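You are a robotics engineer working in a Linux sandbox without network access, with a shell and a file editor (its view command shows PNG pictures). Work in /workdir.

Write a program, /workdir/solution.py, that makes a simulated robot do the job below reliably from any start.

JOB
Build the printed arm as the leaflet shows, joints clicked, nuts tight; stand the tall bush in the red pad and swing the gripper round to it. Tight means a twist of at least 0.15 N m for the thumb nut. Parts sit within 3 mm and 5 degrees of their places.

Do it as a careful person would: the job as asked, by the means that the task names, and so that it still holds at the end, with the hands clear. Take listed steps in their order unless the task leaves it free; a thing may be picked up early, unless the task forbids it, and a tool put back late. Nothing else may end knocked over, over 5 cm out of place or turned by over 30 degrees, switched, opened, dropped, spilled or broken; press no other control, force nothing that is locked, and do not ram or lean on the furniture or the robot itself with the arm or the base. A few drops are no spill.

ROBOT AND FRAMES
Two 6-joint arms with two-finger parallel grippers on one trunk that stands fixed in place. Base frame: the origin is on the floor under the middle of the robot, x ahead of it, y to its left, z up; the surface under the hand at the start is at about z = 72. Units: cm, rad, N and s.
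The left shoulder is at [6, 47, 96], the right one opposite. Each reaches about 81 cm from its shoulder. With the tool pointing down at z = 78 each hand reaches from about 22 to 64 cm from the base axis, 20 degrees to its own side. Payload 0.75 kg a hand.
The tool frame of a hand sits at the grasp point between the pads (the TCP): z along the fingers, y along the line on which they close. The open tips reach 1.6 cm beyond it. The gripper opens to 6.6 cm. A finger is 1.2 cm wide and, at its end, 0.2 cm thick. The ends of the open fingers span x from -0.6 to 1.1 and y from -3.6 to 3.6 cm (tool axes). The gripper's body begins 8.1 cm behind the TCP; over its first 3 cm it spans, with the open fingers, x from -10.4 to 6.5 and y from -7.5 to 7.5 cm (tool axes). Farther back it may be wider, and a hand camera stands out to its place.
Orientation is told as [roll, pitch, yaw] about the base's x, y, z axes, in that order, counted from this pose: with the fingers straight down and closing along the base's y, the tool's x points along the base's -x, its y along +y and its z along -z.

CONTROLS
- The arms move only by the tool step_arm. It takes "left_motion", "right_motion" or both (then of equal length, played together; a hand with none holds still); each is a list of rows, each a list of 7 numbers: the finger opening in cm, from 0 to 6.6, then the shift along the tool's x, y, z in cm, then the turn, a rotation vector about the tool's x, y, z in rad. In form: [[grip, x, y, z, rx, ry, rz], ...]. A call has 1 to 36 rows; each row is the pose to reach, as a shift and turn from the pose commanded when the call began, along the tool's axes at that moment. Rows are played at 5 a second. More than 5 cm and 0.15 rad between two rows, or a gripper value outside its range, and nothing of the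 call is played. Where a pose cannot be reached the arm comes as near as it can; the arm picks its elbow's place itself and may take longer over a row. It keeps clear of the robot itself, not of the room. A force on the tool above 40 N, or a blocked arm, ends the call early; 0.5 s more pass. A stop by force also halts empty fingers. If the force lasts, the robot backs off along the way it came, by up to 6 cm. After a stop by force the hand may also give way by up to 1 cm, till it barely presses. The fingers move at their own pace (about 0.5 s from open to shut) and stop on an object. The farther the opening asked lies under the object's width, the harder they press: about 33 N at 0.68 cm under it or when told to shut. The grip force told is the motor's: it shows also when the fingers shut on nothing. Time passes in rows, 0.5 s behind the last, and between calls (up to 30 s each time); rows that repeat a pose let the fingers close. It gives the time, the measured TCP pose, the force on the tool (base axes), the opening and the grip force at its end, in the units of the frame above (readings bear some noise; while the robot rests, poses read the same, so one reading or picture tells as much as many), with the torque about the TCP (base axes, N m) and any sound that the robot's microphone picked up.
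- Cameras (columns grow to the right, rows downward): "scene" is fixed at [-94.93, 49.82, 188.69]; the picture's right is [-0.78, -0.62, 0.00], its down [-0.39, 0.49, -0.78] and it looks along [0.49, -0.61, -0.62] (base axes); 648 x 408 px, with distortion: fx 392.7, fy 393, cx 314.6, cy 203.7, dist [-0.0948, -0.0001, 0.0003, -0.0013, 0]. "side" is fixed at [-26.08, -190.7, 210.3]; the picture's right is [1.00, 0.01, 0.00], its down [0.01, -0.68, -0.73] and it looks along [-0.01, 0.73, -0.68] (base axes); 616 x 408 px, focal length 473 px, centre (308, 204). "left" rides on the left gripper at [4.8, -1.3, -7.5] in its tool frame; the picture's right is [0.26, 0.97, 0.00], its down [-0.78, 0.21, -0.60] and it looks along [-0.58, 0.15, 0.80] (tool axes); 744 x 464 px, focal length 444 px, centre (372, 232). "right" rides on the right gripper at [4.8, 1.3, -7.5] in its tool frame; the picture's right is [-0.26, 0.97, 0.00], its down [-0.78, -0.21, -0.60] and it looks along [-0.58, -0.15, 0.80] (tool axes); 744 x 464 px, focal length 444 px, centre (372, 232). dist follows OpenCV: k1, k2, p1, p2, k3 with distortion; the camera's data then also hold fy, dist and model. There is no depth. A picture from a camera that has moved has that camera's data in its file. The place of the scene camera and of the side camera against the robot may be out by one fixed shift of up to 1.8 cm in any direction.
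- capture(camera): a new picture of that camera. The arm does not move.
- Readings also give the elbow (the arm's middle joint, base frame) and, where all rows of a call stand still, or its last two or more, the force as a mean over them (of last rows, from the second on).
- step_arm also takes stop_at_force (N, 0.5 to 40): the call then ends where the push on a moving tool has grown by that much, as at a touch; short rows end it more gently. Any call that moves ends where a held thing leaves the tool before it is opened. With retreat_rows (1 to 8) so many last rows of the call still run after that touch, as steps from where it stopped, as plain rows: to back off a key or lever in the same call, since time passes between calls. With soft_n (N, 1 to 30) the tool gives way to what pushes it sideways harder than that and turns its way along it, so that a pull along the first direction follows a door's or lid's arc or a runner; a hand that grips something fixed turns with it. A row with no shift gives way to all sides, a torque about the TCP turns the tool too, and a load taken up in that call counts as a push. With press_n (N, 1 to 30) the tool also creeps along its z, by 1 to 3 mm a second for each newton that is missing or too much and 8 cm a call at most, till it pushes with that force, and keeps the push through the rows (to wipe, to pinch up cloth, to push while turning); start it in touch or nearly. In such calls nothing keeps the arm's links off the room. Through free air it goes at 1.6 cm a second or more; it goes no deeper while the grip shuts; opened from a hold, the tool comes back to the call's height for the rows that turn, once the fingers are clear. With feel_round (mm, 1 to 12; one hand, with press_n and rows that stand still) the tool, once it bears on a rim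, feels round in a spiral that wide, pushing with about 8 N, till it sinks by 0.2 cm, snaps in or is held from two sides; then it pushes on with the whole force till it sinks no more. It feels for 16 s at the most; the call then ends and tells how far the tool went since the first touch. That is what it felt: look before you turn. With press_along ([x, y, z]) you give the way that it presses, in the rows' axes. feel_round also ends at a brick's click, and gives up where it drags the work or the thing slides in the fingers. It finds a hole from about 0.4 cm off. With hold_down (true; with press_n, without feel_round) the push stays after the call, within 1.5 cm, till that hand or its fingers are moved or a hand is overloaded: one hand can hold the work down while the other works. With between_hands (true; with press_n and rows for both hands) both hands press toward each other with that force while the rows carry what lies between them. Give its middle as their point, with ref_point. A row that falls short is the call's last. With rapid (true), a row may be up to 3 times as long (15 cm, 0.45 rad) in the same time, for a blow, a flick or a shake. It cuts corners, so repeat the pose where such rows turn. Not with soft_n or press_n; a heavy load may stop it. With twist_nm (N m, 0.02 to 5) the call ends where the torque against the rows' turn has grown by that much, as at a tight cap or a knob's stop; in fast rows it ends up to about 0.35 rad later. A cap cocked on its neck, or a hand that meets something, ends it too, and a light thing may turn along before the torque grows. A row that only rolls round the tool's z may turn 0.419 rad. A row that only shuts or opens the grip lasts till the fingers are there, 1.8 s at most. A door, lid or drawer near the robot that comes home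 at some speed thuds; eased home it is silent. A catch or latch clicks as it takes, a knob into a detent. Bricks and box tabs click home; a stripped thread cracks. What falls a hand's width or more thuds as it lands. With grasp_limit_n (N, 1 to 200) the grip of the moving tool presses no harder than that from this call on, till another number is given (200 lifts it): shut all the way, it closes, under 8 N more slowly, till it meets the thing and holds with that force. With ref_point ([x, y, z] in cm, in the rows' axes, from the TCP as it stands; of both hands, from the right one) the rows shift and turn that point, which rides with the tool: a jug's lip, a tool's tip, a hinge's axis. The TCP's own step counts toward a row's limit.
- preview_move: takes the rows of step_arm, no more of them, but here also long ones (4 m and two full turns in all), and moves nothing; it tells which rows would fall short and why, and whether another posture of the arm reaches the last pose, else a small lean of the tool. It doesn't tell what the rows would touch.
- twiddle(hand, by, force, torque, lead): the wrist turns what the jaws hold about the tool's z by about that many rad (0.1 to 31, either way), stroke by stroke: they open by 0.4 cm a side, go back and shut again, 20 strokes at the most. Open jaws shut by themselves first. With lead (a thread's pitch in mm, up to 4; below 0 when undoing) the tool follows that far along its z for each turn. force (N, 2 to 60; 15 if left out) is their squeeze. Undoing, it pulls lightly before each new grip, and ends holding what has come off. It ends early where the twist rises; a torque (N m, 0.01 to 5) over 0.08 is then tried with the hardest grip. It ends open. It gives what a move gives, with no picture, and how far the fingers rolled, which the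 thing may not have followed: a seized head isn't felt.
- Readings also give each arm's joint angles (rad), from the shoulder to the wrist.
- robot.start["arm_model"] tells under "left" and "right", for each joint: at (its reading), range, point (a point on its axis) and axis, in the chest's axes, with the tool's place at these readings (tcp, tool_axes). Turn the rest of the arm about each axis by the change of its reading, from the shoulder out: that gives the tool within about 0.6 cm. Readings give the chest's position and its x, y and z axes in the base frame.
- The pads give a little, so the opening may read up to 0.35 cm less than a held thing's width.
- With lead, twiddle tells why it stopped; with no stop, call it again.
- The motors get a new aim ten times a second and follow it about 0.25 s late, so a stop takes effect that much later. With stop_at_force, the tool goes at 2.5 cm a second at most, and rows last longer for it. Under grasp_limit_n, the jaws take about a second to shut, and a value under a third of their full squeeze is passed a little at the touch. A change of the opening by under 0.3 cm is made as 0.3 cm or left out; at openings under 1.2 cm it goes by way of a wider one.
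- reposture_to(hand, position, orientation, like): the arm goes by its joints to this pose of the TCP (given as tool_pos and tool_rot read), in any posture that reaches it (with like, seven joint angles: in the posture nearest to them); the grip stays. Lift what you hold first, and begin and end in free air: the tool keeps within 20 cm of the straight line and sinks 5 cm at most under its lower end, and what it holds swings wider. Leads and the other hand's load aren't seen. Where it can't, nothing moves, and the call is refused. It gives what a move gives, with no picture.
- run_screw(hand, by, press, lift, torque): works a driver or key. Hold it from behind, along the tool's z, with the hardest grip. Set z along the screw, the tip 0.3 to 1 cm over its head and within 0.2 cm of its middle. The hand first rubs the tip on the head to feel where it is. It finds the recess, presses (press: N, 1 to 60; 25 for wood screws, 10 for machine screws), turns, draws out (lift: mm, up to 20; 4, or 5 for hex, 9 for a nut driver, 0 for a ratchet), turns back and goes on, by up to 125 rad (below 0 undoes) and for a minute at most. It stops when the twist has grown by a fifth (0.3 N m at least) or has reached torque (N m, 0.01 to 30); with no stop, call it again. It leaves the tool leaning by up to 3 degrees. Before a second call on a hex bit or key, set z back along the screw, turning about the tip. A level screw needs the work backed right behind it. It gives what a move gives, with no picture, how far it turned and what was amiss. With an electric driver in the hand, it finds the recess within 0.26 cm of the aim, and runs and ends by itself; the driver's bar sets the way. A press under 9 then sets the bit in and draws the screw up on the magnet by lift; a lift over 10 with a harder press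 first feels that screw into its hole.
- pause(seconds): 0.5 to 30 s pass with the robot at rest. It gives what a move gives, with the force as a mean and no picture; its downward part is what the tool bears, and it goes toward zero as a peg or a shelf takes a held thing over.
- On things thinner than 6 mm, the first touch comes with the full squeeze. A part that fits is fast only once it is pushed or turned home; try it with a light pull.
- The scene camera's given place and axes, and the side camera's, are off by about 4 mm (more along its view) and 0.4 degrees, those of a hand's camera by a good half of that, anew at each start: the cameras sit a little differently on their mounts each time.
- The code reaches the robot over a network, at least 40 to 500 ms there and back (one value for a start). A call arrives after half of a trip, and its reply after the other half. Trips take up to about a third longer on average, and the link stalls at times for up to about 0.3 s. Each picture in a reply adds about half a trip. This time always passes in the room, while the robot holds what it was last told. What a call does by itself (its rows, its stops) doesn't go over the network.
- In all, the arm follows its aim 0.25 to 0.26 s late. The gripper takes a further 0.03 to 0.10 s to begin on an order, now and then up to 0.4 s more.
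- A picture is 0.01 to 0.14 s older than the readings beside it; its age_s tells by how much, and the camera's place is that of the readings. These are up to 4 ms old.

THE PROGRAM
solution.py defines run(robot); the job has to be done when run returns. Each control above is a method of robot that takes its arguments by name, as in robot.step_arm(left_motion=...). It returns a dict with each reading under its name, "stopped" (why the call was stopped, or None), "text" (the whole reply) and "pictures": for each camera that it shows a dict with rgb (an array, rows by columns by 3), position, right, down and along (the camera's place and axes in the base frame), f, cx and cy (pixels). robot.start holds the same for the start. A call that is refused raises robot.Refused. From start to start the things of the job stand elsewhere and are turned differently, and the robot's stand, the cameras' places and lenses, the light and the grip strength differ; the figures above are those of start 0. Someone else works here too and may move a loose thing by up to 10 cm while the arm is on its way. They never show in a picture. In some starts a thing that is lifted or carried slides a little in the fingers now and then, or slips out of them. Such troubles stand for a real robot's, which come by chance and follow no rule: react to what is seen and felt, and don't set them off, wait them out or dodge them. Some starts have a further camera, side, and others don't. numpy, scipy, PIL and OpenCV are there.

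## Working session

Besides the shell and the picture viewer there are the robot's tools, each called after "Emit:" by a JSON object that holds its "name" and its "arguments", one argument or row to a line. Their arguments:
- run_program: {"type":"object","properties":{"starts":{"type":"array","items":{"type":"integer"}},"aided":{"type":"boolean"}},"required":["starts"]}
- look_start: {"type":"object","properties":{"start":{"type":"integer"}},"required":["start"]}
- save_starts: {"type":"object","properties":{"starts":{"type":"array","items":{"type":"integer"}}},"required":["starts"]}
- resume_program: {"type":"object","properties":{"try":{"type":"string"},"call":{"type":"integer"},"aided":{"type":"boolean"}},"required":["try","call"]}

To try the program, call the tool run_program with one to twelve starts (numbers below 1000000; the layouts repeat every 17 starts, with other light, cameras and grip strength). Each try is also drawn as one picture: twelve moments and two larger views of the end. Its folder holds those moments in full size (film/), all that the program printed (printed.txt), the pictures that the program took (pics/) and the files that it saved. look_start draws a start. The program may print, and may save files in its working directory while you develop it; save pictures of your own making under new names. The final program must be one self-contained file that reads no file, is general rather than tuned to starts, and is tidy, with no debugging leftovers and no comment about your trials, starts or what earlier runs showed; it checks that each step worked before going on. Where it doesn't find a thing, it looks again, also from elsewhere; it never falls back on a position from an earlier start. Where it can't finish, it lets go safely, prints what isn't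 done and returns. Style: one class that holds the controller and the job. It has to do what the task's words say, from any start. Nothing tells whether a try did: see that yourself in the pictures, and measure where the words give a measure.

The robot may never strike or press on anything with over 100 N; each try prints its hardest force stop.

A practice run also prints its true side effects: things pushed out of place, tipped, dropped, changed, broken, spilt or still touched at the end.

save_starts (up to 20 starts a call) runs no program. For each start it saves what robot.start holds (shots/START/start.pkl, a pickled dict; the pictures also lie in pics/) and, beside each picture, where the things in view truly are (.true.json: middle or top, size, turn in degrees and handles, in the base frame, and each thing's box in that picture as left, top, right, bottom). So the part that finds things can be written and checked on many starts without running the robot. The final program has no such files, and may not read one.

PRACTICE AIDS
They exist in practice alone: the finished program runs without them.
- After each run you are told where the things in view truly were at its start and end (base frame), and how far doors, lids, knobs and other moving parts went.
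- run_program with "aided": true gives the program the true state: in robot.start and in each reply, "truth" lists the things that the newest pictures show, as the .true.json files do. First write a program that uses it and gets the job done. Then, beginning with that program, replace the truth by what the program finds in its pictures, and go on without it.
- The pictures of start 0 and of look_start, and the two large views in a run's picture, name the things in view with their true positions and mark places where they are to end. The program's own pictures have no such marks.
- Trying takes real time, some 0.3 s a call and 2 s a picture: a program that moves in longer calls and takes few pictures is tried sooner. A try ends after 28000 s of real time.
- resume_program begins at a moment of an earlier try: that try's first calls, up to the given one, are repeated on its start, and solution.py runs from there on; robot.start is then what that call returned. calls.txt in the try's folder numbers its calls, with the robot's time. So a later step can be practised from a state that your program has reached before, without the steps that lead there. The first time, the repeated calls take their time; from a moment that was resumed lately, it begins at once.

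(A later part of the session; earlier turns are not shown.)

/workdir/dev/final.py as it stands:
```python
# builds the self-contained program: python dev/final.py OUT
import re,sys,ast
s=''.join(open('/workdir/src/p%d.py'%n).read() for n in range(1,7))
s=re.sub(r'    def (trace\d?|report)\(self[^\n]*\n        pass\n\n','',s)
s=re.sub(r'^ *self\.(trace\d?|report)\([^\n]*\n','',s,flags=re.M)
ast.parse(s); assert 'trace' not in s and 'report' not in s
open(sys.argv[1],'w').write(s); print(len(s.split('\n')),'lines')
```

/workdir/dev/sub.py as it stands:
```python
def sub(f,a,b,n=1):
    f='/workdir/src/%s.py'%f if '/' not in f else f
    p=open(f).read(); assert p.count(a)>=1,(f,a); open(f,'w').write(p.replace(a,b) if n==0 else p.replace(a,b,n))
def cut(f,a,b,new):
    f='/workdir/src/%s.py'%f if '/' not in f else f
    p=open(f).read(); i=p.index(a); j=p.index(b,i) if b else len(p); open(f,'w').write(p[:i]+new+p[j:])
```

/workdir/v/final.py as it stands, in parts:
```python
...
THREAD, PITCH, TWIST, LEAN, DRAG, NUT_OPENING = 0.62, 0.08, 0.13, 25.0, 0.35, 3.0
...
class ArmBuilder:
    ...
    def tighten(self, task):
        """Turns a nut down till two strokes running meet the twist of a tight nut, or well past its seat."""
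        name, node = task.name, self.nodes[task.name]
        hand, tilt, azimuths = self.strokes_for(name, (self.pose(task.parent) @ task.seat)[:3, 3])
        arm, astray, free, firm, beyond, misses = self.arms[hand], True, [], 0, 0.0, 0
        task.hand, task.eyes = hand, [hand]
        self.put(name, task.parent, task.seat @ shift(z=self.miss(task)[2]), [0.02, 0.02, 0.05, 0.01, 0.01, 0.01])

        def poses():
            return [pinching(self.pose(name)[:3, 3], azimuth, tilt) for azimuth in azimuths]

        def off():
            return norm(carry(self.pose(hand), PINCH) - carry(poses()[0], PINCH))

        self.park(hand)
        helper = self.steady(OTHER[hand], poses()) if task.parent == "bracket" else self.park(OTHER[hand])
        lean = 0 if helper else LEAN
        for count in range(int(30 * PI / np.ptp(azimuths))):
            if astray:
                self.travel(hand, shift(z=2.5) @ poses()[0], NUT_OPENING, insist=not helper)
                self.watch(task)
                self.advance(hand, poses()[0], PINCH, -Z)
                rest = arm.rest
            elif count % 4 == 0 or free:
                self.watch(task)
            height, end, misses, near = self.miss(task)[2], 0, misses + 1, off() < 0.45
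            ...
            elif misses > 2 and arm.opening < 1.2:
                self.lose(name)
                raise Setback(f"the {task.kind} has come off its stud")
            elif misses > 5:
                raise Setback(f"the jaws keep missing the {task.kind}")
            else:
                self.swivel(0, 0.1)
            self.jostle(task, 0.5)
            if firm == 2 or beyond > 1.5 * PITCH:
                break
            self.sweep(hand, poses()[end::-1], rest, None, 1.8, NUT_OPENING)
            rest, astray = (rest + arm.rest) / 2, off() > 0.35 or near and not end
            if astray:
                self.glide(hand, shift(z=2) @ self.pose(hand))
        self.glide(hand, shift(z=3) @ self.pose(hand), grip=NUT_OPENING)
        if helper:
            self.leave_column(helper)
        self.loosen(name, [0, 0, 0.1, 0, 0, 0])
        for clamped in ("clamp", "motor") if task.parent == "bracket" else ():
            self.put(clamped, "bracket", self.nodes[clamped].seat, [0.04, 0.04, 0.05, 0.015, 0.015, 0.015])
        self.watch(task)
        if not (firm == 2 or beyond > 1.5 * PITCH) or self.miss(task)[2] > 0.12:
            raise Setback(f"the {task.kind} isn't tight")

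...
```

```bash
cd /workdir/dev && python - <<'E'
from sub import *
sub('p6','''"""Turns a nut down till two strokes running meet the twist of a tight nut, or well past its seat."""''',
'''"""Turns a nut down till several strokes running meet the twist of a tight nut, or well past its seat.

        The clamp gives under its nuts, so they get a stroke more.
        """''')
sub('p6','''        lean = 0 if helper else LEAN
''','''        lean, enough, tight = 0 if helper else LEAN, 3 + (task.parent == "bracket"), False
''')
sub('p6','''            if firm == 2 or beyond > 1.5 * PITCH:
                break
''','''            tight = firm == enough or beyond > 2 * PITCH
            if tight:
                break
''')
sub('p6','''        if not (firm == 2 or beyond > 1.5 * PITCH) or self.miss''','''        if not tight or self.miss''')
sub('p6','''        lean, enough, tight = 0 if helper else LEAN, 3 + (task.parent == "bracket"), False
''','''        lean, enough = 0 if helper else LEAN, 3 + (task.parent == "bracket")
''')
E
cd /workdir; : > dev/resume.txt; echo till=16 > dev/cfg.txt; python dev/final.py solution.py; cp solution.py v/final046.py; rm -rf v/src046; cp -r src v/src046; cat dev/mock.py | head -70
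```

```text
2273 lines
# control-flow smoke test: perfect robot, no vision
from t24 import *
import traceback
class Mock:
    Refused=KeyError
    def __init__(s,b): s.b=b; s.aim={h:a.aim for h,a in b.arms.items()}; s.q={h:a.joints for h,a in b.arms.items()}; s.w={h:6.6 for h in b.arms}; s.want=2.07; s.touch=False; s.n=0; s.say=''
    def step_arm(s,left_motion=None,right_motion=None,**o):
        h='left' if left_motion else 'right'; rows=left_motion or right_motion; a=s.b.arms[h]; s.n+=1; assert len(rows)<=36
        lim=3 if o.get('rapid') else 1; prev=HERE
        for r in rows:
            P=pose_of(np.array(r[1:])); d=twist_of(inverse(prev)@P); prev=P
            assert norm(d[:3])<=5*lim and norm(d[3:])<=.15*lim and 0<=r[0]<=6.6,(d,r)
        s.aim[h]=a.aim@P
        if not s.touch: s.q[h]=along(a.shoulder,[a.aim@pose_of(np.array(r[1:])) for r in rows],s.q[h])[-1]-DROOP-a.way*FRICTION
        s.w[h]=rows[-1][0] or s.want
        r=dict(stopped=None,text=s.say); s.say=''
        for h,a in s.b.arms.items():
            T=forward(a.shoulder,s.q[h]); side=-1 if h=='left' else 1
            r.update({h+'_tool_pos':T[:3,3],h+'_tool_rot':Rotation.from_matrix(T[:3,:3]*[-1,1,-1]).as_euler('xyz'),h+'_joint angles':np.insert(s.q[h]*[side,1,1,side,1,side],2,0),h+'_grip_width':s.w[h],h+'_moment':np.zeros(3)})
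        return r
class M(ArmBuilder):
    def snap(s,h): return Record(hand=h)
    def study(s,v,first=()): return {n:0.6 for n in s.things()}
    def find_hub(s,v): pass
    def track(s,*a): return None
    def scan(s,v):
        for n in s.missing():
            if n in s.nodes: s.put(n,'table',shift(*s.pose(n)[:2,3])@s.nodes[n].kind.rest,np.zeros(6))
    def sightings(s,*a): return []
    def close_on(s,h,n,g): s.robot.want=g.width-.1; super().close_on(h,n,g); s.robot.want=2.07
    def play(s,h,p,grip=None,touching=False,**o):
        s.robot.touch=touching and s.__dict__.get('pressing'); w=s.robot.want
        if s.held(h): s.robot.want=s.arms[h].width
        r=super().play(h,p,grip,touching,**o); s.robot.want=w; return r
    def press(s,t,a,b):
        s.lower(t,THREAD*('nut' in t.kind)); s.pressing=True
        if b>FIRM: s.rock(t,5); s.robot.say='snap'
        super().press(t,a,b); s.pressing=False
    def slide_in(s,t,*a): super().slide_in(t,*a); return True
    def trace2(s,t,tag,*a):
        if tag.startswith(('plan','released','swing')): print(s.robot.n,tag,t.name,t.parent,flush=True)
    def tighten(s,t):
        s.put(t.name,t.parent,t.seat,np.zeros(6)); super().tighten(t)
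    def trace3(s,e): print('  !',e)
if __name__=='__main__':
    b=world(int(sys.argv[1])); b.__class__=M; b.robot=Mock(b)
    for n in NAMES:
        if n not in b.nodes: print('adding',n); b.add(n,'table',shift(30+3*len(n),20-45*(n[-1]=='2')),np.zeros(6),KINDS[kind_of(n)])
    if len(sys.argv)>2:
        T=b.plan(STEPS[0]); h,n,_=T.holds[0]; b.pick(h,T.name,grasps_of('foot')[n]); b.recover(); b.survey(['foot']); b.inspect('foot'); b.shove('clamp'); b.survey(['clamp']); sys.exit()
    b.work()
```

```bash
cd /workdir/dev && (time python mock.py 3 2>&1 | tail -12 | cut -c1-150)
```

```text
1192 released body forearm
1192 plan finger 1 body
1226 released finger 1 body
1226 plan finger 2 body
1259 released finger 2 body
1259 plan bush stand
1285 released bush stand
1285 swing right 1.1 w3.8 t80 r3 span 36 go -43.1 column foot
1299 swing left -7.0 column foot
1299 swing left 1.3 w3.8 t80 r3 span 12 go -7.0 column foot
1313 swing left 0.0 column foot
The arm is built, and its gripper is at the bush.
real	0m51.890s
user	1m21.793s
sys	0m1.056s
```

Emit:
{"name": "run_program", "arguments": {
  "starts": [117,118,119,120,121,122,123,124,125,126,127,128],
  "aided": false
}}

```text
start 117: the program ran to its end; ended at 2753 s after 1662 calls; force stops 0; side effects: none; picture: runs/046_start117/film.png
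truly, at the start (base frame, cm): arm foot middle [50.4, 15.3, 73.2], turned -79.0 degrees; gear motor middle [39.6, 10.9, 73.9], turned -80.0 degrees; motor clamp middle [35.4, -6.5, 72.5], turned -99.0 degrees; tall bush middle [32.5, -28.0, 73.8], turned -72.0 degrees; arm column middle [62.0, 7.8, 76.6], turned -60.0 degrees; shoulder bracket middle [63.1, 19.0, 75.6], turned -56.0 degrees; upper arm middle [56.3, -16.6, 73.6], turned -83.0 degrees; forearm middle [50.1, -17.3, 73.2], turned -1.0 degrees; elbow cap middle [34.1, -15.9, 72.7], turned -109.0 degrees; gripper body middle [42.1, -14.6, 73.2], turned -68.0 degrees; gripper finger middle [40.3, -25.6, 72.6], turned -123.0 degrees; gripper finger middle [39.1, -36.0, 72.6], turned -54.0 degrees; thumb nut middle [46.1, 26.2, 72.7], turned -156.0 degrees; thumb nut middle [31.4, 8.6, 72.7], turned -171.0 degrees; thumb nut middle [34.6, 29.6, 72.7], turned 159.0 degrees; thumb nut middle [31.1, 12.9, 72.7], turned -174.0 degrees
truly, at the end (base frame, cm): arm foot middle [52.5, 0.5, 85.4], turned -120.0 degrees; gear motor middle [53.6, -0.1, 97.0], turned -119.0 degrees; motor clamp middle [53.4, -0.1, 99.3], turned -120.0 degrees; tall bush middle [40.9, -6.7, 74.2], turned 159.0 degrees; arm column middle [52.5, 0.5, 90.0], turned -120.0 degrees; shoulder bracket middle [53.0, 0.2, 97.0], turned -119.0 degrees; upper arm middle [46.8, -1.5, 96.4], turned -119.0 degrees; forearm middle [43.2, -6.5, 89.2], turned -119.0 degrees; elbow cap middle [43.1, -5.2, 95.1], turned -119.0 degrees; gripper body middle [41.5, -7.1, 82.0], turned -119.0 degrees; gripper finger middle [39.9, -8.6, 78.1], turned -119.0 degrees; gripper finger middle [41.9, -4.9, 78.1], turned -119.0 degrees; thumb nut middle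 [54.3, 3.7, 86.1], turned -173.0 degrees; thumb nut middle [50.7, -2.7, 86.1], turned 45.0 degrees; thumb nut middle [54.6, 2.1, 100.6], turned -15.0 degrees; thumb nut middle [52.1, -2.2, 100.5], turned -15.0 degrees
The arm is built, and its gripper is at the bush.

start 118: the program ran to its end; ended at 3434 s after 2083 calls; force stops 1, the hardest at 40 N; side effects: none; picture: runs/046_start118/film.png
truly, at the start (base frame, cm): arm foot middle [55.7, 15.3, 73.2], turned -64.0 degrees; gear motor middle [38.2, 9.1, 73.9], turned -92.0 degrees; motor clamp middle [43.5, -5.0, 72.5], turned -65.0 degrees; tall bush middle [38.6, -24.8, 73.8], turned -91.0 degrees; arm column middle [67.2, -2.2, 76.6], turned -127.0 degrees; shoulder bracket middle [69.8, 11.2, 75.6], turned -93.0 degrees; upper arm middle [57.9, -30.5, 73.6], turned -83.0 degrees; forearm middle [48.9, -30.2, 73.2], turned -11.0 degrees; elbow cap middle [41.1, -19.6, 72.7], turned -65.0 degrees; gripper body middle [54.2, -15.9, 73.2], turned -82.0 degrees; gripper finger middle [37.5, -32.5, 72.6], turned -91.0 degrees; gripper finger middle [33.6, -36.6, 72.6], turned -98.0 degrees; thumb nut middle [38.1, 22.4, 72.7], turned -167.0 degrees; thumb nut middle [45.8, 15.7, 72.7], turned 159.0 degrees; thumb nut middle [43.5, 23.3, 72.7], turned -145.0 degrees; thumb nut middle [39.7, 17.7, 72.7], turned -165.0 degrees
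truly, at the end (base frame, cm): arm foot middle [52.4, -4.5, 85.4], turned -120.0 degrees; gear motor middle [53.5, -5.2, 97.0], turned -120.0 degrees; motor clamp middle [53.3, -5.1, 99.4], turned -121.0 degrees; tall bush middle [40.7, -11.6, 74.2], turned -61.0 degrees; arm column middle [52.4, -4.5, 90.0], turned -120.0 degrees; shoulder bracket middle [53.0, -4.9, 97.0], turned -121.0 degrees; upper arm middle [46.7, -6.4, 96.3], turned -120.0 degrees; forearm middle [43.0, -11.3, 89.1], turned -120.0 degrees; elbow cap middle [42.9, -10.0, 95.0], turned -120.0 degrees; gripper body middle [41.3, -11.9, 81.9], turned -120.0 degrees; gripper finger middle [41.7, -9.8, 78.0], turned -120.0 degrees; gripper finger middle [39.6, -13.5, 78.1], turned -120.0 degrees; thumb nut middle [54.3, -1.3, 86.1], turned 166.0 degrees; thumb nut middle [50.7, -7.7, 86.1], turned 119.0 degrees; thumb nut middle [54.6, -2.9, 100.6], turned 141.0 degrees; thumb nut middle [52.0, -7.2, 100.5], turned 138.0 degrees
The arm is built, and its gripper is at the bush.

start 119: the program ran to its end; ended at 2628 s after 1674 calls; force stops 0; side effects: none; picture: runs/046_start119/film.png
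truly, at the start (base frame, cm): arm foot middle [55.4, 15.8, 73.2], turned -66.0 degrees; gear motor middle [43.8, 7.6, 73.9], turned -120.0 degrees; motor clamp middle [31.3, -3.5, 72.5], turned -93.0 degrees; tall bush middle [29.1, -19.5, 73.8], turned -100.0 degrees; arm column middle [63.6, 7.4, 76.6], turned -106.0 degrees; shoulder bracket middle [67.9, 16.5, 75.6], turned -92.0 degrees; upper arm middle [55.1, -27.5, 73.6], turned -90.0 degrees; forearm middle [48.8, -25.6, 73.2], turned -12.0 degrees; elbow cap middle [32.5, -13.1, 72.7], turned -96.0 degrees; gripper body middle [38.9, -21.4, 73.2], turned -101.0 degrees; gripper finger middle [37.1, -28.5, 72.6], turned -93.0 degrees; gripper finger middle [37.1, -32.9, 72.6], turned -78.0 degrees; thumb nut middle [40.7, 29.3, 72.7], turned 143.0 degrees; thumb nut middle [41.4, 22.0, 72.7], turned -163.0 degrees; waist hub middle [52.5, 0.5, 83.7], turned to -0.0 degrees (shut 0.0, open -75.0)
truly, at the end (base frame, cm): arm foot middle [52.4, 0.5, 85.4], turned -120.0 degrees; gear motor middle [53.6, -0.1, 97.0], turned -119.0 degrees; motor clamp middle [53.4, -0.1, 99.3], turned -119.0 degrees; tall bush middle [40.8, -6.5, 74.2], turned 111.0 degrees; arm column middle [52.4, 0.5, 90.0], turned -119.0 degrees; shoulder bracket middle [53.0, 0.2, 97.0], turned -119.0 degrees; upper arm middle [46.8, -1.5, 96.3], turned -119.0 degrees; forearm middle [43.3, -6.4, 89.0], turned -119.0 degrees; elbow cap middle [43.1, -5.2, 95.0], turned -118.0 degrees; gripper body middle [41.6, -6.9, 81.8], turned -119.0 degrees; gripper finger middle [40.1, -8.3, 77.9], turned -119.0 degrees; gripper finger middle [42.1, -4.7, 78.0], turned -119.0 degrees; thumb nut middle [50.7, -2.7, 86.1], turned -18.0 degrees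; thumb nut middle [54.3, 3.7, 86.1], turned 62.0 degrees; waist hub middle [52.5, 0.5, 83.7], turned to -44.5 degrees (shut 0.0, open -75.0)
truly, parts that move: waist hub turns from 0 (shut) to -75 (open) degrees: -0 at the start, -44.5 to -0 on the way, -44.5 at the end
The arm is built, and its gripper is at the bush.

start 120: the program ran to its end; ended at 2554 s after 1307 calls; force stops 0; side effects: arm column on the floor; picture: runs/046_start120/film.png
truly, at the start (base frame, cm): arm foot middle [50.5, 16.0, 73.2], turned -96.0 degrees; gear motor middle [43.7, 5.3, 73.9], turned -103.0 degrees; motor clamp middle [32.8, -5.6, 72.5], turned -63.0 degrees; tall bush middle [28.0, -22.1, 73.8], turned -71.0 degrees; arm column middle [66.6, 9.5, 76.6], turned -87.0 degrees; shoulder bracket middle [65.9, 18.1, 75.6], turned -114.0 degrees; upper arm middle [55.7, -18.0, 73.6], turned -87.0 degrees; forearm middle [49.5, -19.9, 73.2], turned 0.0 degrees; elbow cap middle [39.5, -23.3, 72.7], turned -119.0 degrees; gripper body middle [41.7, -15.7, 73.2], turned -105.0 degrees; gripper finger middle [49.3, -33.2, 72.6], turned -71.0 degrees; gripper finger middle [35.6, -30.0, 72.6], turned -129.0 degrees; thumb nut middle [28.4, 16.1, 72.7], turned -152.0 degrees; thumb nut middle [39.7, 14.9, 72.7], turned 166.0 degrees; thumb nut middle [34.4, 13.7, 72.7], turned 173.0 degrees; thumb nut middle [40.4, 23.7, 72.7], turned 172.0 degrees
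truly, at the end (base frame, cm): arm foot middle [52.5, 0.4, 85.4], turned -76.0 degrees; gear motor middle [43.7, 5.3, 73.9], turned -103.0 degrees; motor clamp middle [32.8, -5.6, 72.5], turned -63.0 degrees; tall bush middle [28.0, -22.1, 73.8], turned -71.0 degrees; arm column middle [14.3, 24.5, 1.9], turned 1.0 degrees; shoulder bracket middle [65.9, 18.1, 75.6], turned -114.0 degrees; upper arm middle [55.7, -18.0, 73.6], turned -87.0 degrees; forearm middle [49.5, -19.9, 73.2], turned 0.0 degrees; elbow cap middle [39.5, -23.3, 72.7], turned -119.0 degrees; gripper body middle [41.7, -15.7, 73.2], turned -105.0 degrees; gripper finger middle [49.3, -33.2, 72.6], turned -71.0 degrees; gripper finger middle [35.6, -30.0, 72.6], turned -129.0 degrees; thumb nut middle [53.4, -3.1, 86.1], turned 12.0 degrees; thumb nut middle [51.6, 4.1, 86.1], turned -85.0 degrees; thumb nut middle [31.0, 13.8, 72.7], turned 32.0 degrees; thumb nut middle [40.4, 23.7, 72.7], turned 172.0 degrees
Setback: the brass nut slipped out of the left hand
Setback: the jaws missed the brass nut
Setback: the jaws missed the brass nut
Setback: the brass nut has been moved
Setback: the column has been moved
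Setback: the column isn't to be found
Setback: the column isn't to be found
Setback: the column isn't to be found
Setback: the column isn't to be found
Setback: the column isn't to be found
Stopped: too many setbacks. Not done: column, bracket, motor, clamp, black nut, black nut, upper arm, forearm, cap, body, finger, finger, bush, the swing to the bush.

start 121: the program ran to its end; ended at 2839 s after 1710 calls; force stops 0; side effects: none; picture: runs/046_start121/film.png
truly, at the start (base frame, cm): arm foot middle [48.3, 16.7, 73.2], turned -61.0 degrees; gear motor middle [42.0, 2.5, 73.9], turned -100.0 degrees; motor clamp middle [35.9, -9.2, 72.5], turned -90.0 degrees; tall bush middle [29.0, -13.2, 73.8], turned -112.0 degrees; arm column middle [58.7, 9.8, 76.6], turned -120.0 degrees; shoulder bracket middle [60.2, 24.4, 75.6], turned -77.0 degrees; upper arm middle [59.2, -20.4, 73.6], turned -90.0 degrees; forearm middle [50.5, -19.6, 73.2], turned 7.0 degrees; elbow cap middle [29.9, -7.3, 72.7], turned -71.0 degrees; gripper body middle [41.7, -17.4, 73.2], turned -73.0 degrees; gripper finger middle [32.9, -27.8, 72.6], turned -81.0 degrees; gripper finger middle [45.2, -33.6, 72.6], turned -54.0 degrees; thumb nut middle [46.4, 26.1, 72.7], turned 175.0 degrees; thumb nut middle [40.1, 23.5, 72.7], turned -150.0 degrees; thumb nut middle [37.7, 13.8, 72.7], turned 148.0 degrees; waist hub middle [52.5, 0.5, 83.7], turned to -0.0 degrees (shut 0.0, open -75.0)
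truly, at the end (base frame, cm): arm foot middle [52.5, 0.5, 85.4], turned -120.0 degrees; gear motor middle [53.6, -0.1, 97.0], turned -119.0 degrees; motor clamp middle [53.3, -0.1, 99.3], turned -120.0 degrees; tall bush middle [40.8, -6.6, 74.2], turned 101.0 degrees; arm column middle [52.4, 0.5, 90.0], turned -121.0 degrees; shoulder bracket middle [53.0, 0.2, 97.0], turned -120.0 degrees; upper arm middle [46.8, -1.4, 96.3], turned -119.0 degrees; forearm middle [43.2, -6.3, 89.1], turned -119.0 degrees; elbow cap middle [43.0, -5.1, 95.0], turned -119.0 degrees; gripper body middle [41.5, -6.8, 81.9], turned -119.0 degrees; gripper finger middle [39.9, -8.3, 78.0], turned -119.0 degrees; gripper finger middle [41.9, -4.7, 78.0], turned -119.0 degrees; thumb nut middle [54.4, 3.7, 86.1], turned 154.0 degrees; thumb nut middle [50.6, -2.7, 86.1], turned 158.0 degrees; thumb nut middle [52.1, -2.2, 100.5], turned -6.0 degrees; thumb nut middle [54.6, 2.1, 100.6], turned 136.0 degrees
truly, parts that move: waist hub turns from 0 (shut) to -75 (open) degrees: -0 at the start, -45.4 to -0 on the way, -45.4 at the end
Setback: the motor has been moved
The arm is built, and its gripper is at the bush.

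start 122: the program ran to its end; ended at 3543 s after 2374 calls; force stops 0; side effects: none; picture: runs/046_start122/film.png
truly, at the start (base frame, cm): arm foot middle [37.1, 6.3, 73.2], turned -62.0 degrees; gear motor middle [43.7, -3.6, 73.9], turned -93.0 degrees; motor clamp middle [38.4, -15.2, 72.5], turned -70.0 degrees; tall bush middle [37.4, -23.7, 73.8], turned -84.0 degrees; arm column middle [56.9, 9.8, 76.6], turned -118.0 degrees; shoulder bracket middle [56.5, 21.8, 75.6], turned -91.0 degrees; upper arm middle [57.2, -33.9, 73.6], turned -80.0 degrees; forearm middle [48.9, -31.8, 73.2], turned -8.0 degrees; gripper body middle [51.6, -15.1, 73.2], turned -113.0 degrees; gripper finger middle [38.8, -32.1, 72.6], turned -100.0 degrees; gripper finger middle [30.1, -38.6, 72.6], turned -82.0 degrees; thumb nut middle [50.0, 10.8, 72.7], turned -174.0 degrees; thumb nut middle [39.7, 22.8, 72.7], turned -174.0 degrees; thumb nut middle [46.3, 6.2, 72.7], turned 141.0 degrees; waist hub middle [52.5, -4.5, 83.7], turned to -0.0 degrees (shut 0.0, open -75.0)
truly, at the end (base frame, cm): arm foot middle [52.4, -4.5, 85.4], turned -120.0 degrees; gear motor middle [53.6, -5.1, 97.0], turned -119.0 degrees; motor clamp middle [53.3, -5.1, 99.3], turned 60.0 degrees; tall bush middle [40.9, -11.5, 74.2], turned -31.0 degrees; arm column middle [52.4, -4.5, 90.0], turned -120.0 degrees; shoulder bracket middle [53.0, -4.8, 97.0], turned -120.0 degrees; upper arm middle [46.8, -6.5, 96.3], turned -119.0 degrees; forearm middle [43.3, -11.4, 88.9], turned -119.0 degrees; elbow cap middle [43.1, -10.2, 94.9], turned -118.0 degrees; gripper body middle [41.6, -11.9, 81.8], turned -119.0 degrees; gripper finger middle [40.1, -13.3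, 77.8], turned -119.0 degrees; gripper finger middle [42.1, -9.6, 77.9], turned -119.0 degrees; thumb nut middle [50.6, -7.7, 86.1], turned -179.0 degrees; thumb nut middle [54.4, -1.3, 86.1], turned 47.0 degrees; waist hub middle [52.5, -4.5, 83.7], turned to -45.2 degrees (shut 0.0, open -75.0)
truly, parts that move: waist hub turns from 0 (shut) to -75 (open) degrees: -0 at the start, -45.2 to -0 on the way, -45.2 at the end
Setback: the foot has been moved
The arm is built, and its gripper is at the bush.

start 123: the program ran to its end; ended at 3281 s after 1721 calls; force stops 0; side effects: none; picture: runs/046_start123/film.png
truly, at the start (base frame, cm): arm foot middle [49.8, 23.8, 73.2], turned -66.0 degrees; gear motor middle [41.7, 7.8, 73.9], turned -66.0 degrees; motor clamp middle [31.6, -9.0, 72.5], turned -117.0 degrees; tall bush middle [30.0, -21.6, 73.8], turned -93.0 degrees; arm column middle [56.1, 12.3, 76.6], turned -121.0 degrees; shoulder bracket middle [62.4, 20.7, 75.6], turned -78.0 degrees; upper arm middle [57.4, -21.4, 73.6], turned -76.0 degrees; forearm middle [48.8, -25.6, 73.2], turned -12.0 degrees; elbow cap middle [46.2, -13.3, 72.7], turned -93.0 degrees; gripper body middle [39.2, -21.9, 73.2], turned -93.0 degrees; gripper finger middle [38.1, -28.3, 72.6], turned -78.0 degrees; gripper finger middle [33.2, -34.5, 72.6], turned -110.0 degrees; thumb nut middle [33.3, 15.6, 72.7], turned 174.0 degrees; thumb nut middle [29.3, 9.6, 72.7], turned 154.0 degrees; thumb nut middle [31.0, 28.4, 72.7], turned 168.0 degrees; thumb nut middle [37.6, 23.6, 72.7], turned -158.0 degrees
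truly, at the end (base frame, cm): arm foot middle [52.5, 0.5, 85.4], turned -120.0 degrees; gear motor middle [53.6, -0.1, 97.0], turned -119.0 degrees; motor clamp middle [53.3, -0.1, 99.3], turned -119.0 degrees; tall bush middle [40.7, -6.7, 74.2], turned 157.0 degrees; arm column middle [52.5, 0.5, 90.0], turned -120.0 degrees; shoulder bracket middle [53.0, 0.2, 97.0], turned -119.0 degrees; upper arm middle [46.8, -1.5, 96.3], turned -119.0 degrees; forearm middle [43.3, -6.4, 89.0], turned -119.0 degrees; gripper body middle [41.6, -6.9, 81.8], turned -119.0 degrees; gripper finger middle [42.1, -4.6, 78.0], turned -119.0 degrees; gripper finger middle [40.1, -8.3, 77.9], turned -119.0 degrees; thumb nut middle [50.7, -2.7, 86.1], turned 171.0 degrees; thumb nut middle [54.3, 3.7, 86.1], turned 163.0 degrees; thumb nut middle [54.5, 2.1, 100.6], turned -178.0 degrees; thumb nut middle [52.1, -2.2, 100.5], turned 6.0 degrees; waist hub middle [52.5, 0.5, 83.7], turned to -44.7 degrees (shut 0.0, open -75.0)
truly, parts that move: waist hub turns from 0 (shut) to -75 (open) degrees: -44.7 at the start, -44.7 to -44.7 on the way, -44.7 at the end
Setback: the column slipped out of the left hand
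The arm is built, and its gripper is at the bush.

start 124: the program ran to its end; ended at 2807 s after 1895 calls; force stops 1, the hardest at 40 N; side effects: none; picture: runs/046_start124/film.png
truly, at the start (base frame, cm): arm foot middle [53.7, 24.2, 73.2], turned -117.0 degrees; gear motor middle [43.2, 7.4, 73.9], turned -122.0 degrees; motor clamp middle [32.6, -7.6, 72.5], turned -94.0 degrees; tall bush middle [40.3, -17.7, 73.8], turned -121.0 degrees; arm column middle [57.8, 12.4, 76.6], turned -88.0 degrees; shoulder bracket middle [70.2, 18.3, 75.6], turned -70.0 degrees; upper arm middle [57.4, -26.4, 73.6], turned -106.0 degrees; forearm middle [48.8, -25.6, 73.2], turned -12.0 degrees; gripper body middle [52.5, -13.3, 73.2], turned -110.0 degrees; gripper finger middle [36.5, -27.1, 72.6], turned -79.0 degrees; gripper finger middle [38.6, -33.6, 72.6], turned -94.0 degrees; thumb nut middle [34.5, 15.2, 72.7], turned -165.0 degrees; thumb nut middle [40.8, 21.8, 72.7], turned 180.0 degrees; thumb nut middle [34.8, 22.6, 72.7], turned -163.0 degrees; waist hub middle [52.5, 0.5, 83.7], turned to -0.0 degrees (shut 0.0, open -75.0)
truly, at the end (base frame, cm): arm foot middle [52.5, 0.5, 85.4], turned -121.0 degrees; gear motor middle [53.6, -0.1, 97.0], turned -119.0 degrees; motor clamp middle [53.3, -0.1, 99.3], turned -120.0 degrees; tall bush middle [40.8, -6.5, 74.2], turned -110.0 degrees; arm column middle [52.5, 0.5, 90.0], turned -120.0 degrees; shoulder bracket middle [53.0, 0.2, 97.0], turned -120.0 degrees; upper arm middle [46.8, -1.4, 96.3], turned -119.0 degrees; forearm middle [43.2, -6.3, 89.0], turned -119.0 degrees; gripper body middle [41.5, -6.8, 81.8], turned -119.0 degrees; gripper finger middle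 [42.0, -4.6, 77.9], turned -119.0 degrees; gripper finger middle [39.9, -8.3, 77.9], turned -119.0 degrees; thumb nut middle [50.6, -2.7, 86.1], turned -167.0 degrees; thumb nut middle [54.4, 3.7, 86.1], turned 157.0 degrees; thumb nut middle [54.6, 2.1, 100.6], turned -122.0 degrees; waist hub middle [52.5, 0.5, 83.7], turned to -45.7 degrees (shut 0.0, open -75.0)
truly, parts that move: waist hub turns from 0 (shut) to -75 (open) degrees: -0 at the start, -45.7 to -0 on the way, -45.7 at the end
Setback: the motor slipped out of the right hand
Setback: the motor is gone from its place
The arm is built, and its gripper is at the bush.

start 125: the program ran to its end; ended at 2934 s after 1759 calls; force stops 0; side effects: none; picture: runs/046_start125/film.png
truly, at the start (base frame, cm): arm foot middle [54.0, 21.7, 73.2], turned -65.0 degrees; gear motor middle [44.0, 0.1, 73.9], turned -122.0 degrees; motor clamp middle [29.3, 1.7, 72.5], turned -98.0 degrees; tall bush middle [38.0, -15.4, 73.8], turned -115.0 degrees; arm column middle [65.5, 8.9, 76.6], turned -71.0 degrees; shoulder bracket middle [63.9, 18.6, 75.6], turned -91.0 degrees; upper arm middle [56.7, -21.0, 73.6], turned -87.0 degrees; forearm middle [48.1, -30.5, 73.2], turned -2.0 degrees; elbow cap middle [41.1, -23.0, 72.7], turned -95.0 degrees; gripper body middle [44.8, -12.8, 73.2], turned -88.0 degrees; gripper finger middle [32.6, -27.8, 72.6], turned -93.0 degrees; gripper finger middle [36.4, -32.6, 72.6], turned -73.0 degrees; thumb nut middle [42.3, 12.3, 72.7], turned -156.0 degrees; thumb nut middle [33.7, 13.4, 72.7], turned -146.0 degrees; thumb nut middle [43.1, 25.1, 72.7], turned 161.0 degrees; thumb nut middle [47.2, 11.5, 72.7], turned -179.0 degrees
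truly, at the end (base frame, cm): arm foot middle [52.5, 0.5, 85.4], turned -119.0 degrees; gear motor middle [53.6, -0.1, 97.0], turned -119.0 degrees; motor clamp middle [53.4, -0.1, 99.3], turned -119.0 degrees; tall bush middle [40.8, -6.5, 74.2], turned -104.0 degrees; arm column middle [52.5, 0.5, 90.0], turned -119.0 degrees; shoulder bracket middle [53.0, 0.2, 97.0], turned -119.0 degrees; upper arm middle [46.8, -1.4, 96.3], turned -119.0 degrees; forearm middle [43.3, -6.3, 88.9], turned -119.0 degrees; gripper body middle [41.6, -6.8, 81.8], turned -119.0 degrees; gripper finger middle [40.1, -8.2, 77.8], turned -119.0 degrees; gripper finger middle [42.2, -4.5, 77.9], turned -119.0 degrees; thumb nut middle [54.3, 3.7, 86.1], turned -163.0 degrees; thumb nut middle [50.7, -2.7, 86.1], turned -167.0 degrees; waist hub middle [52.5, 0.5, 83.7], turned to -44.2 degrees (shut 0.0, open -75.0)
truly, parts that move: waist hub turns from 0 (shut) to -75 (open) degrees: -0 at the start, -44.2 to -0 on the way, -44.2 at the end
The arm is built, and its gripper is at the bush.

start 126: the program ran to its end; ended at 4003 s after 2457 calls; force stops 0; side effects: none; picture: runs/046_start126/film.png
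truly, at the start (base frame, cm): arm foot middle [51.2, 11.6, 73.2], turned -100.0 degrees; gear motor middle [37.9, 9.5, 73.9], turned -87.0 degrees; motor clamp middle [39.3, -8.1, 72.5], turned -82.0 degrees; tall bush middle [49.7, -9.8, 73.8], turned -76.0 degrees; arm column middle [61.2, 19.2, 76.6], turned -87.0 degrees; shoulder bracket middle [71.1, 14.3, 75.6], turned -122.0 degrees; upper arm middle [60.5, -16.9, 73.6], turned -93.0 degrees; forearm middle [53.9, -28.1, 73.2], turned 4.0 degrees; elbow cap middle [51.9, -14.9, 72.7], turned -83.0 degrees; gripper body middle [45.1, -18.9, 73.2], turned -98.0 degrees; gripper finger middle [41.2, -27.0, 72.6], turned -79.0 degrees; gripper finger middle [45.6, -35.3, 72.6], turned -71.0 degrees; thumb nut middle [34.6, 20.9, 72.7], turned 164.0 degrees; thumb nut middle [37.6, 15.3, 72.7], turned 157.0 degrees; thumb nut middle [48.1, 22.5, 72.7], turned -159.0 degrees; thumb nut middle [42.6, 23.9, 72.7], turned 178.0 degrees
truly, at the end (base frame, cm): arm foot middle [57.5, 0.5, 85.4], turned -120.0 degrees; gear motor middle [58.6, -0.1, 97.0], turned -119.0 degrees; motor clamp middle [58.4, -0.1, 99.3], turned -120.0 degrees; tall bush middle [45.7, -6.5, 74.2], turned -86.0 degrees; arm column middle [57.5, 0.5, 90.0], turned -120.0 degrees; shoulder bracket middle [58.0, 0.2, 97.0], turned -120.0 degrees; upper arm middle [51.8, -1.4, 96.4], turned -119.0 degrees; forearm middle [48.1, -6.4, 89.2], turned -119.0 degrees; elbow cap middle [48.0, -5.1, 95.1], turned 60.0 degrees; gripper body middle [46.4, -6.9, 82.0], turned -119.0 degrees; gripper finger middle [44.9, -8.3, 78.0], turned -119.0 degrees; gripper finger middle [47.0, -4.7, 78.1], turned -119.0 degrees; thumb nut middle [59.4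, 3.7, 86.1], turned -179.0 degrees; thumb nut middle [55.6, -2.7, 86.1], turned 137.0 degrees; thumb nut middle [59.6, 2.1, 100.6], turned 176.0 degrees; thumb nut middle [57.1, -2.2, 100.5], turned -15.0 degrees
The arm is built, and its gripper is at the bush.

start 127: the program ran to its end; ended at 3255 s after 1808 calls; force stops 0; side effects: none; picture: runs/046_start127/film.png
truly, at the start (base frame, cm): arm foot middle [57.6, 22.1, 73.2], turned -85.0 degrees; gear motor middle [43.8, 4.4, 73.9], turned -82.0 degrees; motor clamp middle [32.7, 3.4, 72.5], turned -105.0 degrees; tall bush middle [41.0, -16.9, 73.8], turned -67.0 degrees; arm column middle [44.7, 12.4, 76.6], turned -64.0 degrees; shoulder bracket middle [67.2, 21.6, 75.6], turned -124.0 degrees; upper arm middle [55.9, -16.7, 73.6], turned -85.0 degrees; forearm middle [48.8, -25.6, 73.2], turned -12.0 degrees; elbow cap middle [29.9, -19.5, 72.7], turned -67.0 degrees; gripper body middle [34.2, -8.9, 73.2], turned -80.0 degrees; gripper finger middle [36.1, -28.2, 72.6], turned -89.0 degrees; gripper finger middle [35.7, -34.6, 72.6], turned -75.0 degrees; thumb nut middle [39.1, 26.5, 72.7], turned 145.0 degrees; thumb nut middle [39.1, 17.7, 72.7], turned 149.0 degrees; thumb nut middle [43.5, 20.3, 72.7], turned -177.0 degrees; thumb nut middle [33.1, 19.1, 72.7], turned 171.0 degrees
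truly, at the end (base frame, cm): arm foot middle [52.5, 0.5, 85.4], turned -118.0 degrees; gear motor middle [53.6, -0.1, 97.0], turned -118.0 degrees; motor clamp middle [53.4, -0.1, 99.3], turned -118.0 degrees; tall bush middle [40.8, -6.3, 74.3], turned -56.0 degrees; arm column middle [52.5, 0.5, 90.0], turned -118.0 degrees; shoulder bracket middle [53.0, 0.2, 97.0], turned -118.0 degrees; upper arm middle [46.8, -1.5, 96.2], turned -118.0 degrees; forearm middle [43.5, -6.3, 88.8], turned -118.0 degrees; elbow cap middle [43.2, -5.3, 94.8], turned 62.0 degrees; gripper body middle [41.9, -6.7, 81.6], turned -118.0 degrees; gripper finger middle [40.5, -8.0, 77.6], turned -118.0 degrees; gripper finger middle [42.4, -4.3, 77.8], turned -118.0 degrees; thumb nut middle [50.8, -2.8, 86.1], turned 111.0 degrees; thumb nut middle [54.2, 3.7, 86.1], turned 147.0 degrees; thumb nut middle [52.1, -2.2, 100.5], turned -61.0 degrees; thumb nut middle [54.5, 2.2, 100.6], turned -180.0 degrees
The arm is built, and its gripper is at the bush.

start 128: the program ran to its end; ended at 3458 s after 2258 calls; force stops 0; side effects: none; picture: runs/046_start128/film.png
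truly, at the start (base frame, cm): arm foot middle [53.7, 15.3, 73.2], turned -90.0 degrees; gear motor middle [41.9, 12.6, 73.9], turned -96.0 degrees; motor clamp middle [42.2, 3.4, 72.5], turned -89.0 degrees; tall bush middle [44.9, -17.8, 73.8], turned -84.0 degrees; arm column middle [47.9, 5.2, 76.6], turned -71.0 degrees; shoulder bracket middle [62.7, 23.9, 75.6], turned -63.0 degrees; upper arm middle [68.6, -23.0, 73.6], turned -91.0 degrees; forearm middle [55.6, -19.1, 73.2], turned -28.0 degrees; elbow cap middle [33.9, -15.9, 72.7], turned -95.0 degrees; gripper body middle [36.5, -8.7, 73.2], turned -116.0 degrees; gripper finger middle [42.3, -26.6, 72.6], turned -90.0 degrees; gripper finger middle [56.7, -34.4, 72.6], turned -109.0 degrees; thumb nut middle [49.5, 24.7, 72.7], turned -171.0 degrees; thumb nut middle [47.6, 19.2, 72.7], turned 165.0 degrees; thumb nut middle [44.3, 27.5, 72.7], turned -177.0 degrees; thumb nut middle [36.7, 21.6, 72.7], turned 170.0 degrees
truly, at the end (base frame, cm): arm foot middle [57.5, 0.5, 85.4], turned -119.0 degrees; gear motor middle [58.6, -0.1, 97.0], turned -119.0 degrees; motor clamp middle [58.3, -0.1, 99.3], turned -120.0 degrees; tall bush middle [45.7, -6.7, 74.2], turned -49.0 degrees; arm column middle [57.5, 0.5, 90.0], turned -119.0 degrees; shoulder bracket middle [58.0, 0.2, 97.0], turned -119.0 degrees; upper arm middle [51.8, -1.4, 96.3], turned -119.0 degrees; forearm middle [48.2, -6.4, 89.0], turned -119.0 degrees; elbow cap middle [48.1, -5.2, 95.0], turned -118.0 degrees; gripper body middle [46.6, -7.0, 81.8], turned -119.0 degrees; gripper finger middle [45.1, -8.4, 77.9], turned -119.0 degrees; gripper finger middle [47.1, -4.7, 78.0], turned -119.0 degrees; thumb nut middle [59.3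, 3.7, 86.1], turned 159.0 degrees; thumb nut middle [55.7, -2.7, 86.1], turned 132.0 degrees; thumb nut middle [59.6, 2.2, 100.6], turned 60.0 degrees; thumb nut middle [57.1, -2.2, 100.5], turned -13.0 degrees
Setback: the brass nut has been moved
Setback: the brass nut slipped out of the left hand
Setback: the body doesn't go on
The arm is built, and its gripper is at the bush.
```

```bash
cd /workdir; for r in runs/046*; do echo == $r; head -12 $r/printed.txt | cut -c1-160; done
```

```text
== runs/046_start117
The arm is built, and its gripper is at the bush.
== runs/046_start118
The arm is built, and its gripper is at the bush.
== runs/046_start119
The arm is built, and its gripper is at the bush.
== runs/046_start120
Setback: the brass nut slipped out of the left hand
Setback: the jaws missed the brass nut
Setback: the jaws missed the brass nut
Setback: the brass nut has been moved
Setback: the column has been moved
Setback: the column isn't to be found
Setback: the column isn't to be found
Setback: the column isn't to be found
Setback: the column isn't to be found
Setback: the column isn't to be found
Stopped: too many setbacks. Not done: column, bracket, motor, clamp, black nut, black nut, upper arm, forearm, cap, body, finger, finger, bush, the swing to the
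== runs/046_start121
Setback: the motor has been moved
The arm is built, and its gripper is at the bush.
== runs/046_start122
Setback: the foot has been moved
The arm is built, and its gripper is at the bush.
== runs/046_start123
Setback: the column slipped out of the left hand
The arm is built, and its gripper is at the bush.
== runs/046_start124
Setback: the motor slipped out of the right hand
Setback: the motor is gone from its place
The arm is built, and its gripper is at the bush.
== runs/046_start125
The arm is built, and its gripper is at the bush.
== runs/046_start126
The arm is built, and its gripper is at the bush.
== runs/046_start127
The arm is built, and its gripper is at the bush.
== runs/046_start128
Setback: the brass nut has been moved
Setback: the brass nut slipped out of the left hand
Setback: the body doesn't go on
The arm is built, and its gripper is at the bush.
```

View /workdir/runs/046_start120/film.png

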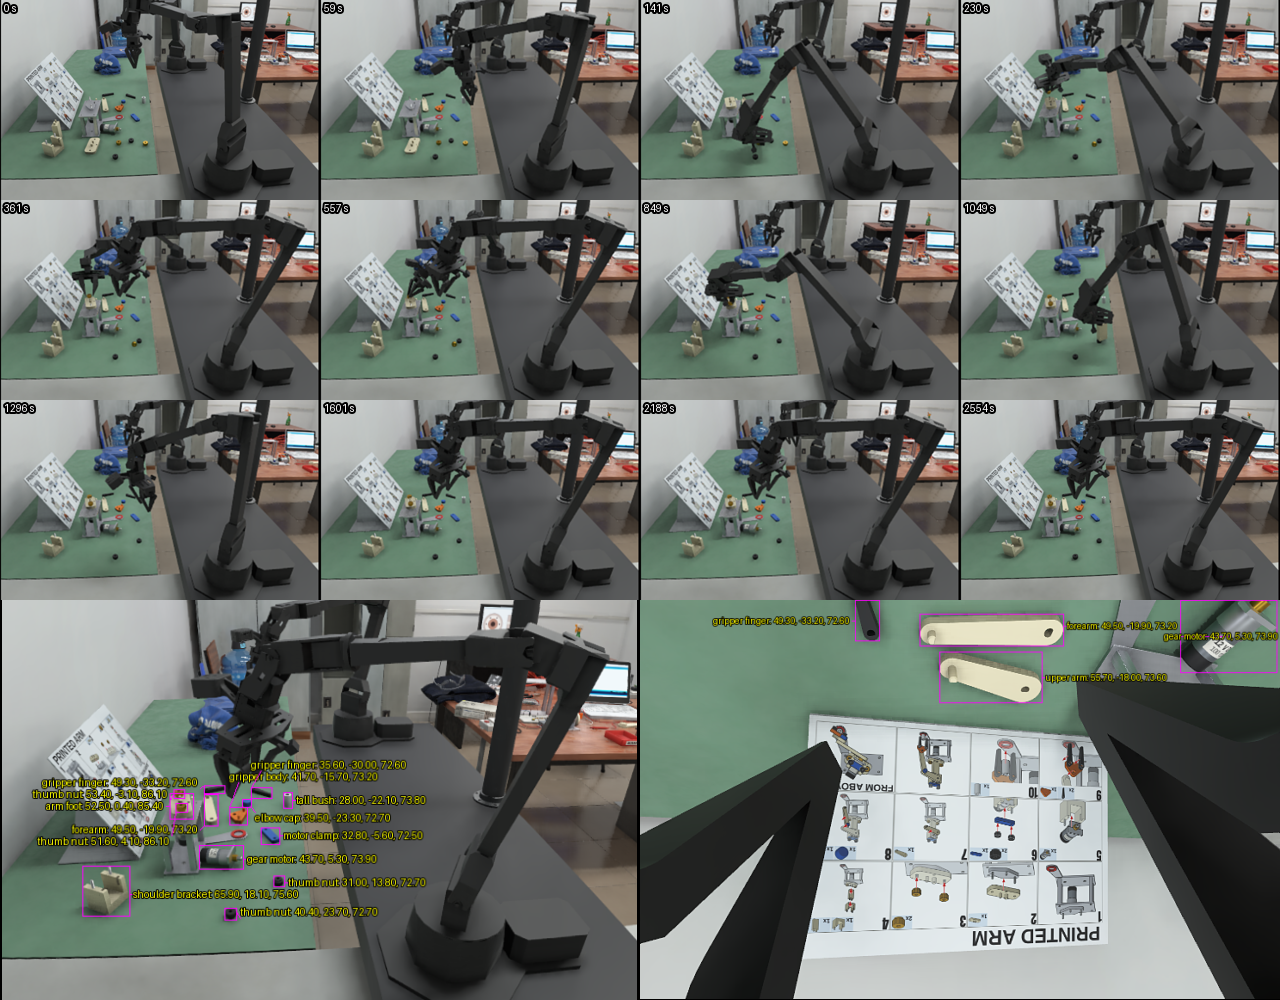

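```bash
cd /workdir; head -3 runs/046_start120/calls.txt | cut -c1-200; ls runs/046_start120; ls runs/046_start120/pics | grep png | wc -l; grep -n -i "thud\|stop\|left the" runs/046_start120/calls.txt | head | cut -c1-200; for s in 118 124; do grep -n -i "stop" runs/046_start$s/calls.txt | head -3 | cut -c1-250; done
```

```text
1 2.2 s step_arm
2 3.8 s step_arm
3 3.9 s capture
calls.txt
film
film.png
pics
printed.txt
solution.py
435
```

```bash
cd /workdir; awk '$2>1000 && $2<1110' runs/046_start120/calls.txt | grep capture | tr '\n' ';'; echo; awk '$2>1020 && $2<1085' runs/046_start120/calls.txt | awk '{printf "%s:%s%s ",$1,$2,($4=="capture"?"c":"")}'; ls runs/046_start120/pics | grep png | sed -n '100,200p' | tr '\n' ' '
```

```text
649 1013.4 s capture;660 1027.2 s capture;662 1032.3 s capture;664 1034.7 s capture;672 1043.2 s capture;674 1047.3 s capture;681 1054.3 s capture;684 1057.3 s capture;687 1064.1 s capture;689 1066.4 s capture;691 1070.8 s capture;693 1083.8 s capture;695 1089.8 s capture;697 1099.0 s capture;699 1101.2 s capture;701 1103.9 s capture;704 1109.3 s capture;
654:1020.4 655:1021.8 656:1023.2 657:1024.3 658:1025.6 659:1027.2 660:1027.2c 661:1032.3 662:1032.3c 663:1034.7 664:1034.7c 665:1036.0 666:1037.0 667:1037.9 668:1039.1 669:1040.3 670:1041.5 671:1043.1 672:1043.2c 673:1047.2 674:1047.3c 675:1048.6 676:1050.0 677:1051.0 678:1051.9 679:1053.1 680:1054.3 681:1054.3c 682:1055.7 683:1057.2 684:1057.3c 685:1061.5 686:1064.0 687:1064.1c 688:1066.3 689:1066.4c 690:1070.8 691:1070.8c 692:1083.7 693:1083.8c 1143_right.png 1145_right.png 1147_right.png 1149_right.png 1151_right.png 1153_right.png 1156_left.png 1158_left.png 1160_left.png 1162_left.png 1164_left.png 1166_left.png 1168_left.png 1171_left.png 1174_right.png 1176_right.png 1178_right.png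 1180_right.png 1182_right.png 1184_right.png 1186_right.png 1188_right.png 1191_left.png 1193_left.png 1195_left.png 1197_left.png 1199_left.png 1201_left.png 1203_left.png 1205_left.png 1208_right.png 120_left.png 1210_right.png 1212_right.png 1214_right.png 1217_right.png 1219_right.png 1221_right.png 1223_right.png 1226_left.png 1228_left.png 122_left.png 1230_left.png 1232_left.png 1234_left.png 1236_left.png 1238_left.png 1240_left.png 1243_right.png 1245_right.png 1247_right.png 1249_right.png 1251_right.png 1253_right.png 1255_right.png 1257_right.png 1260_left.png 1262_left.png 1264_left.png 1267_left.png 1269_left.png 1271_left.png 1273_left.png 1275_left.png 1278_right.png 1280_right.png 1282_right.png 1284_right.png 1286_right.png 1288_right.png 1290_right.png 1292_right.png 1295_left.png 1297_left.png 1299_left.png 1301_left.png 1303_left.png 1305_left.png 1307_left.png 1309_left.png 1312_right.png 1314_right.png 1316_right.png 1318_right.png 1320_right.png 1323_right.png 1325_right.png 1327_right.png 132_left.png 1330_left.png 1332_left.png 1334_left.png 1336_left.png 1338_left.png 1340_left.png 1342_left.png 1344_left.png 1347_right.png 1349_right.png 134_left.png 1351_right.png 
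```

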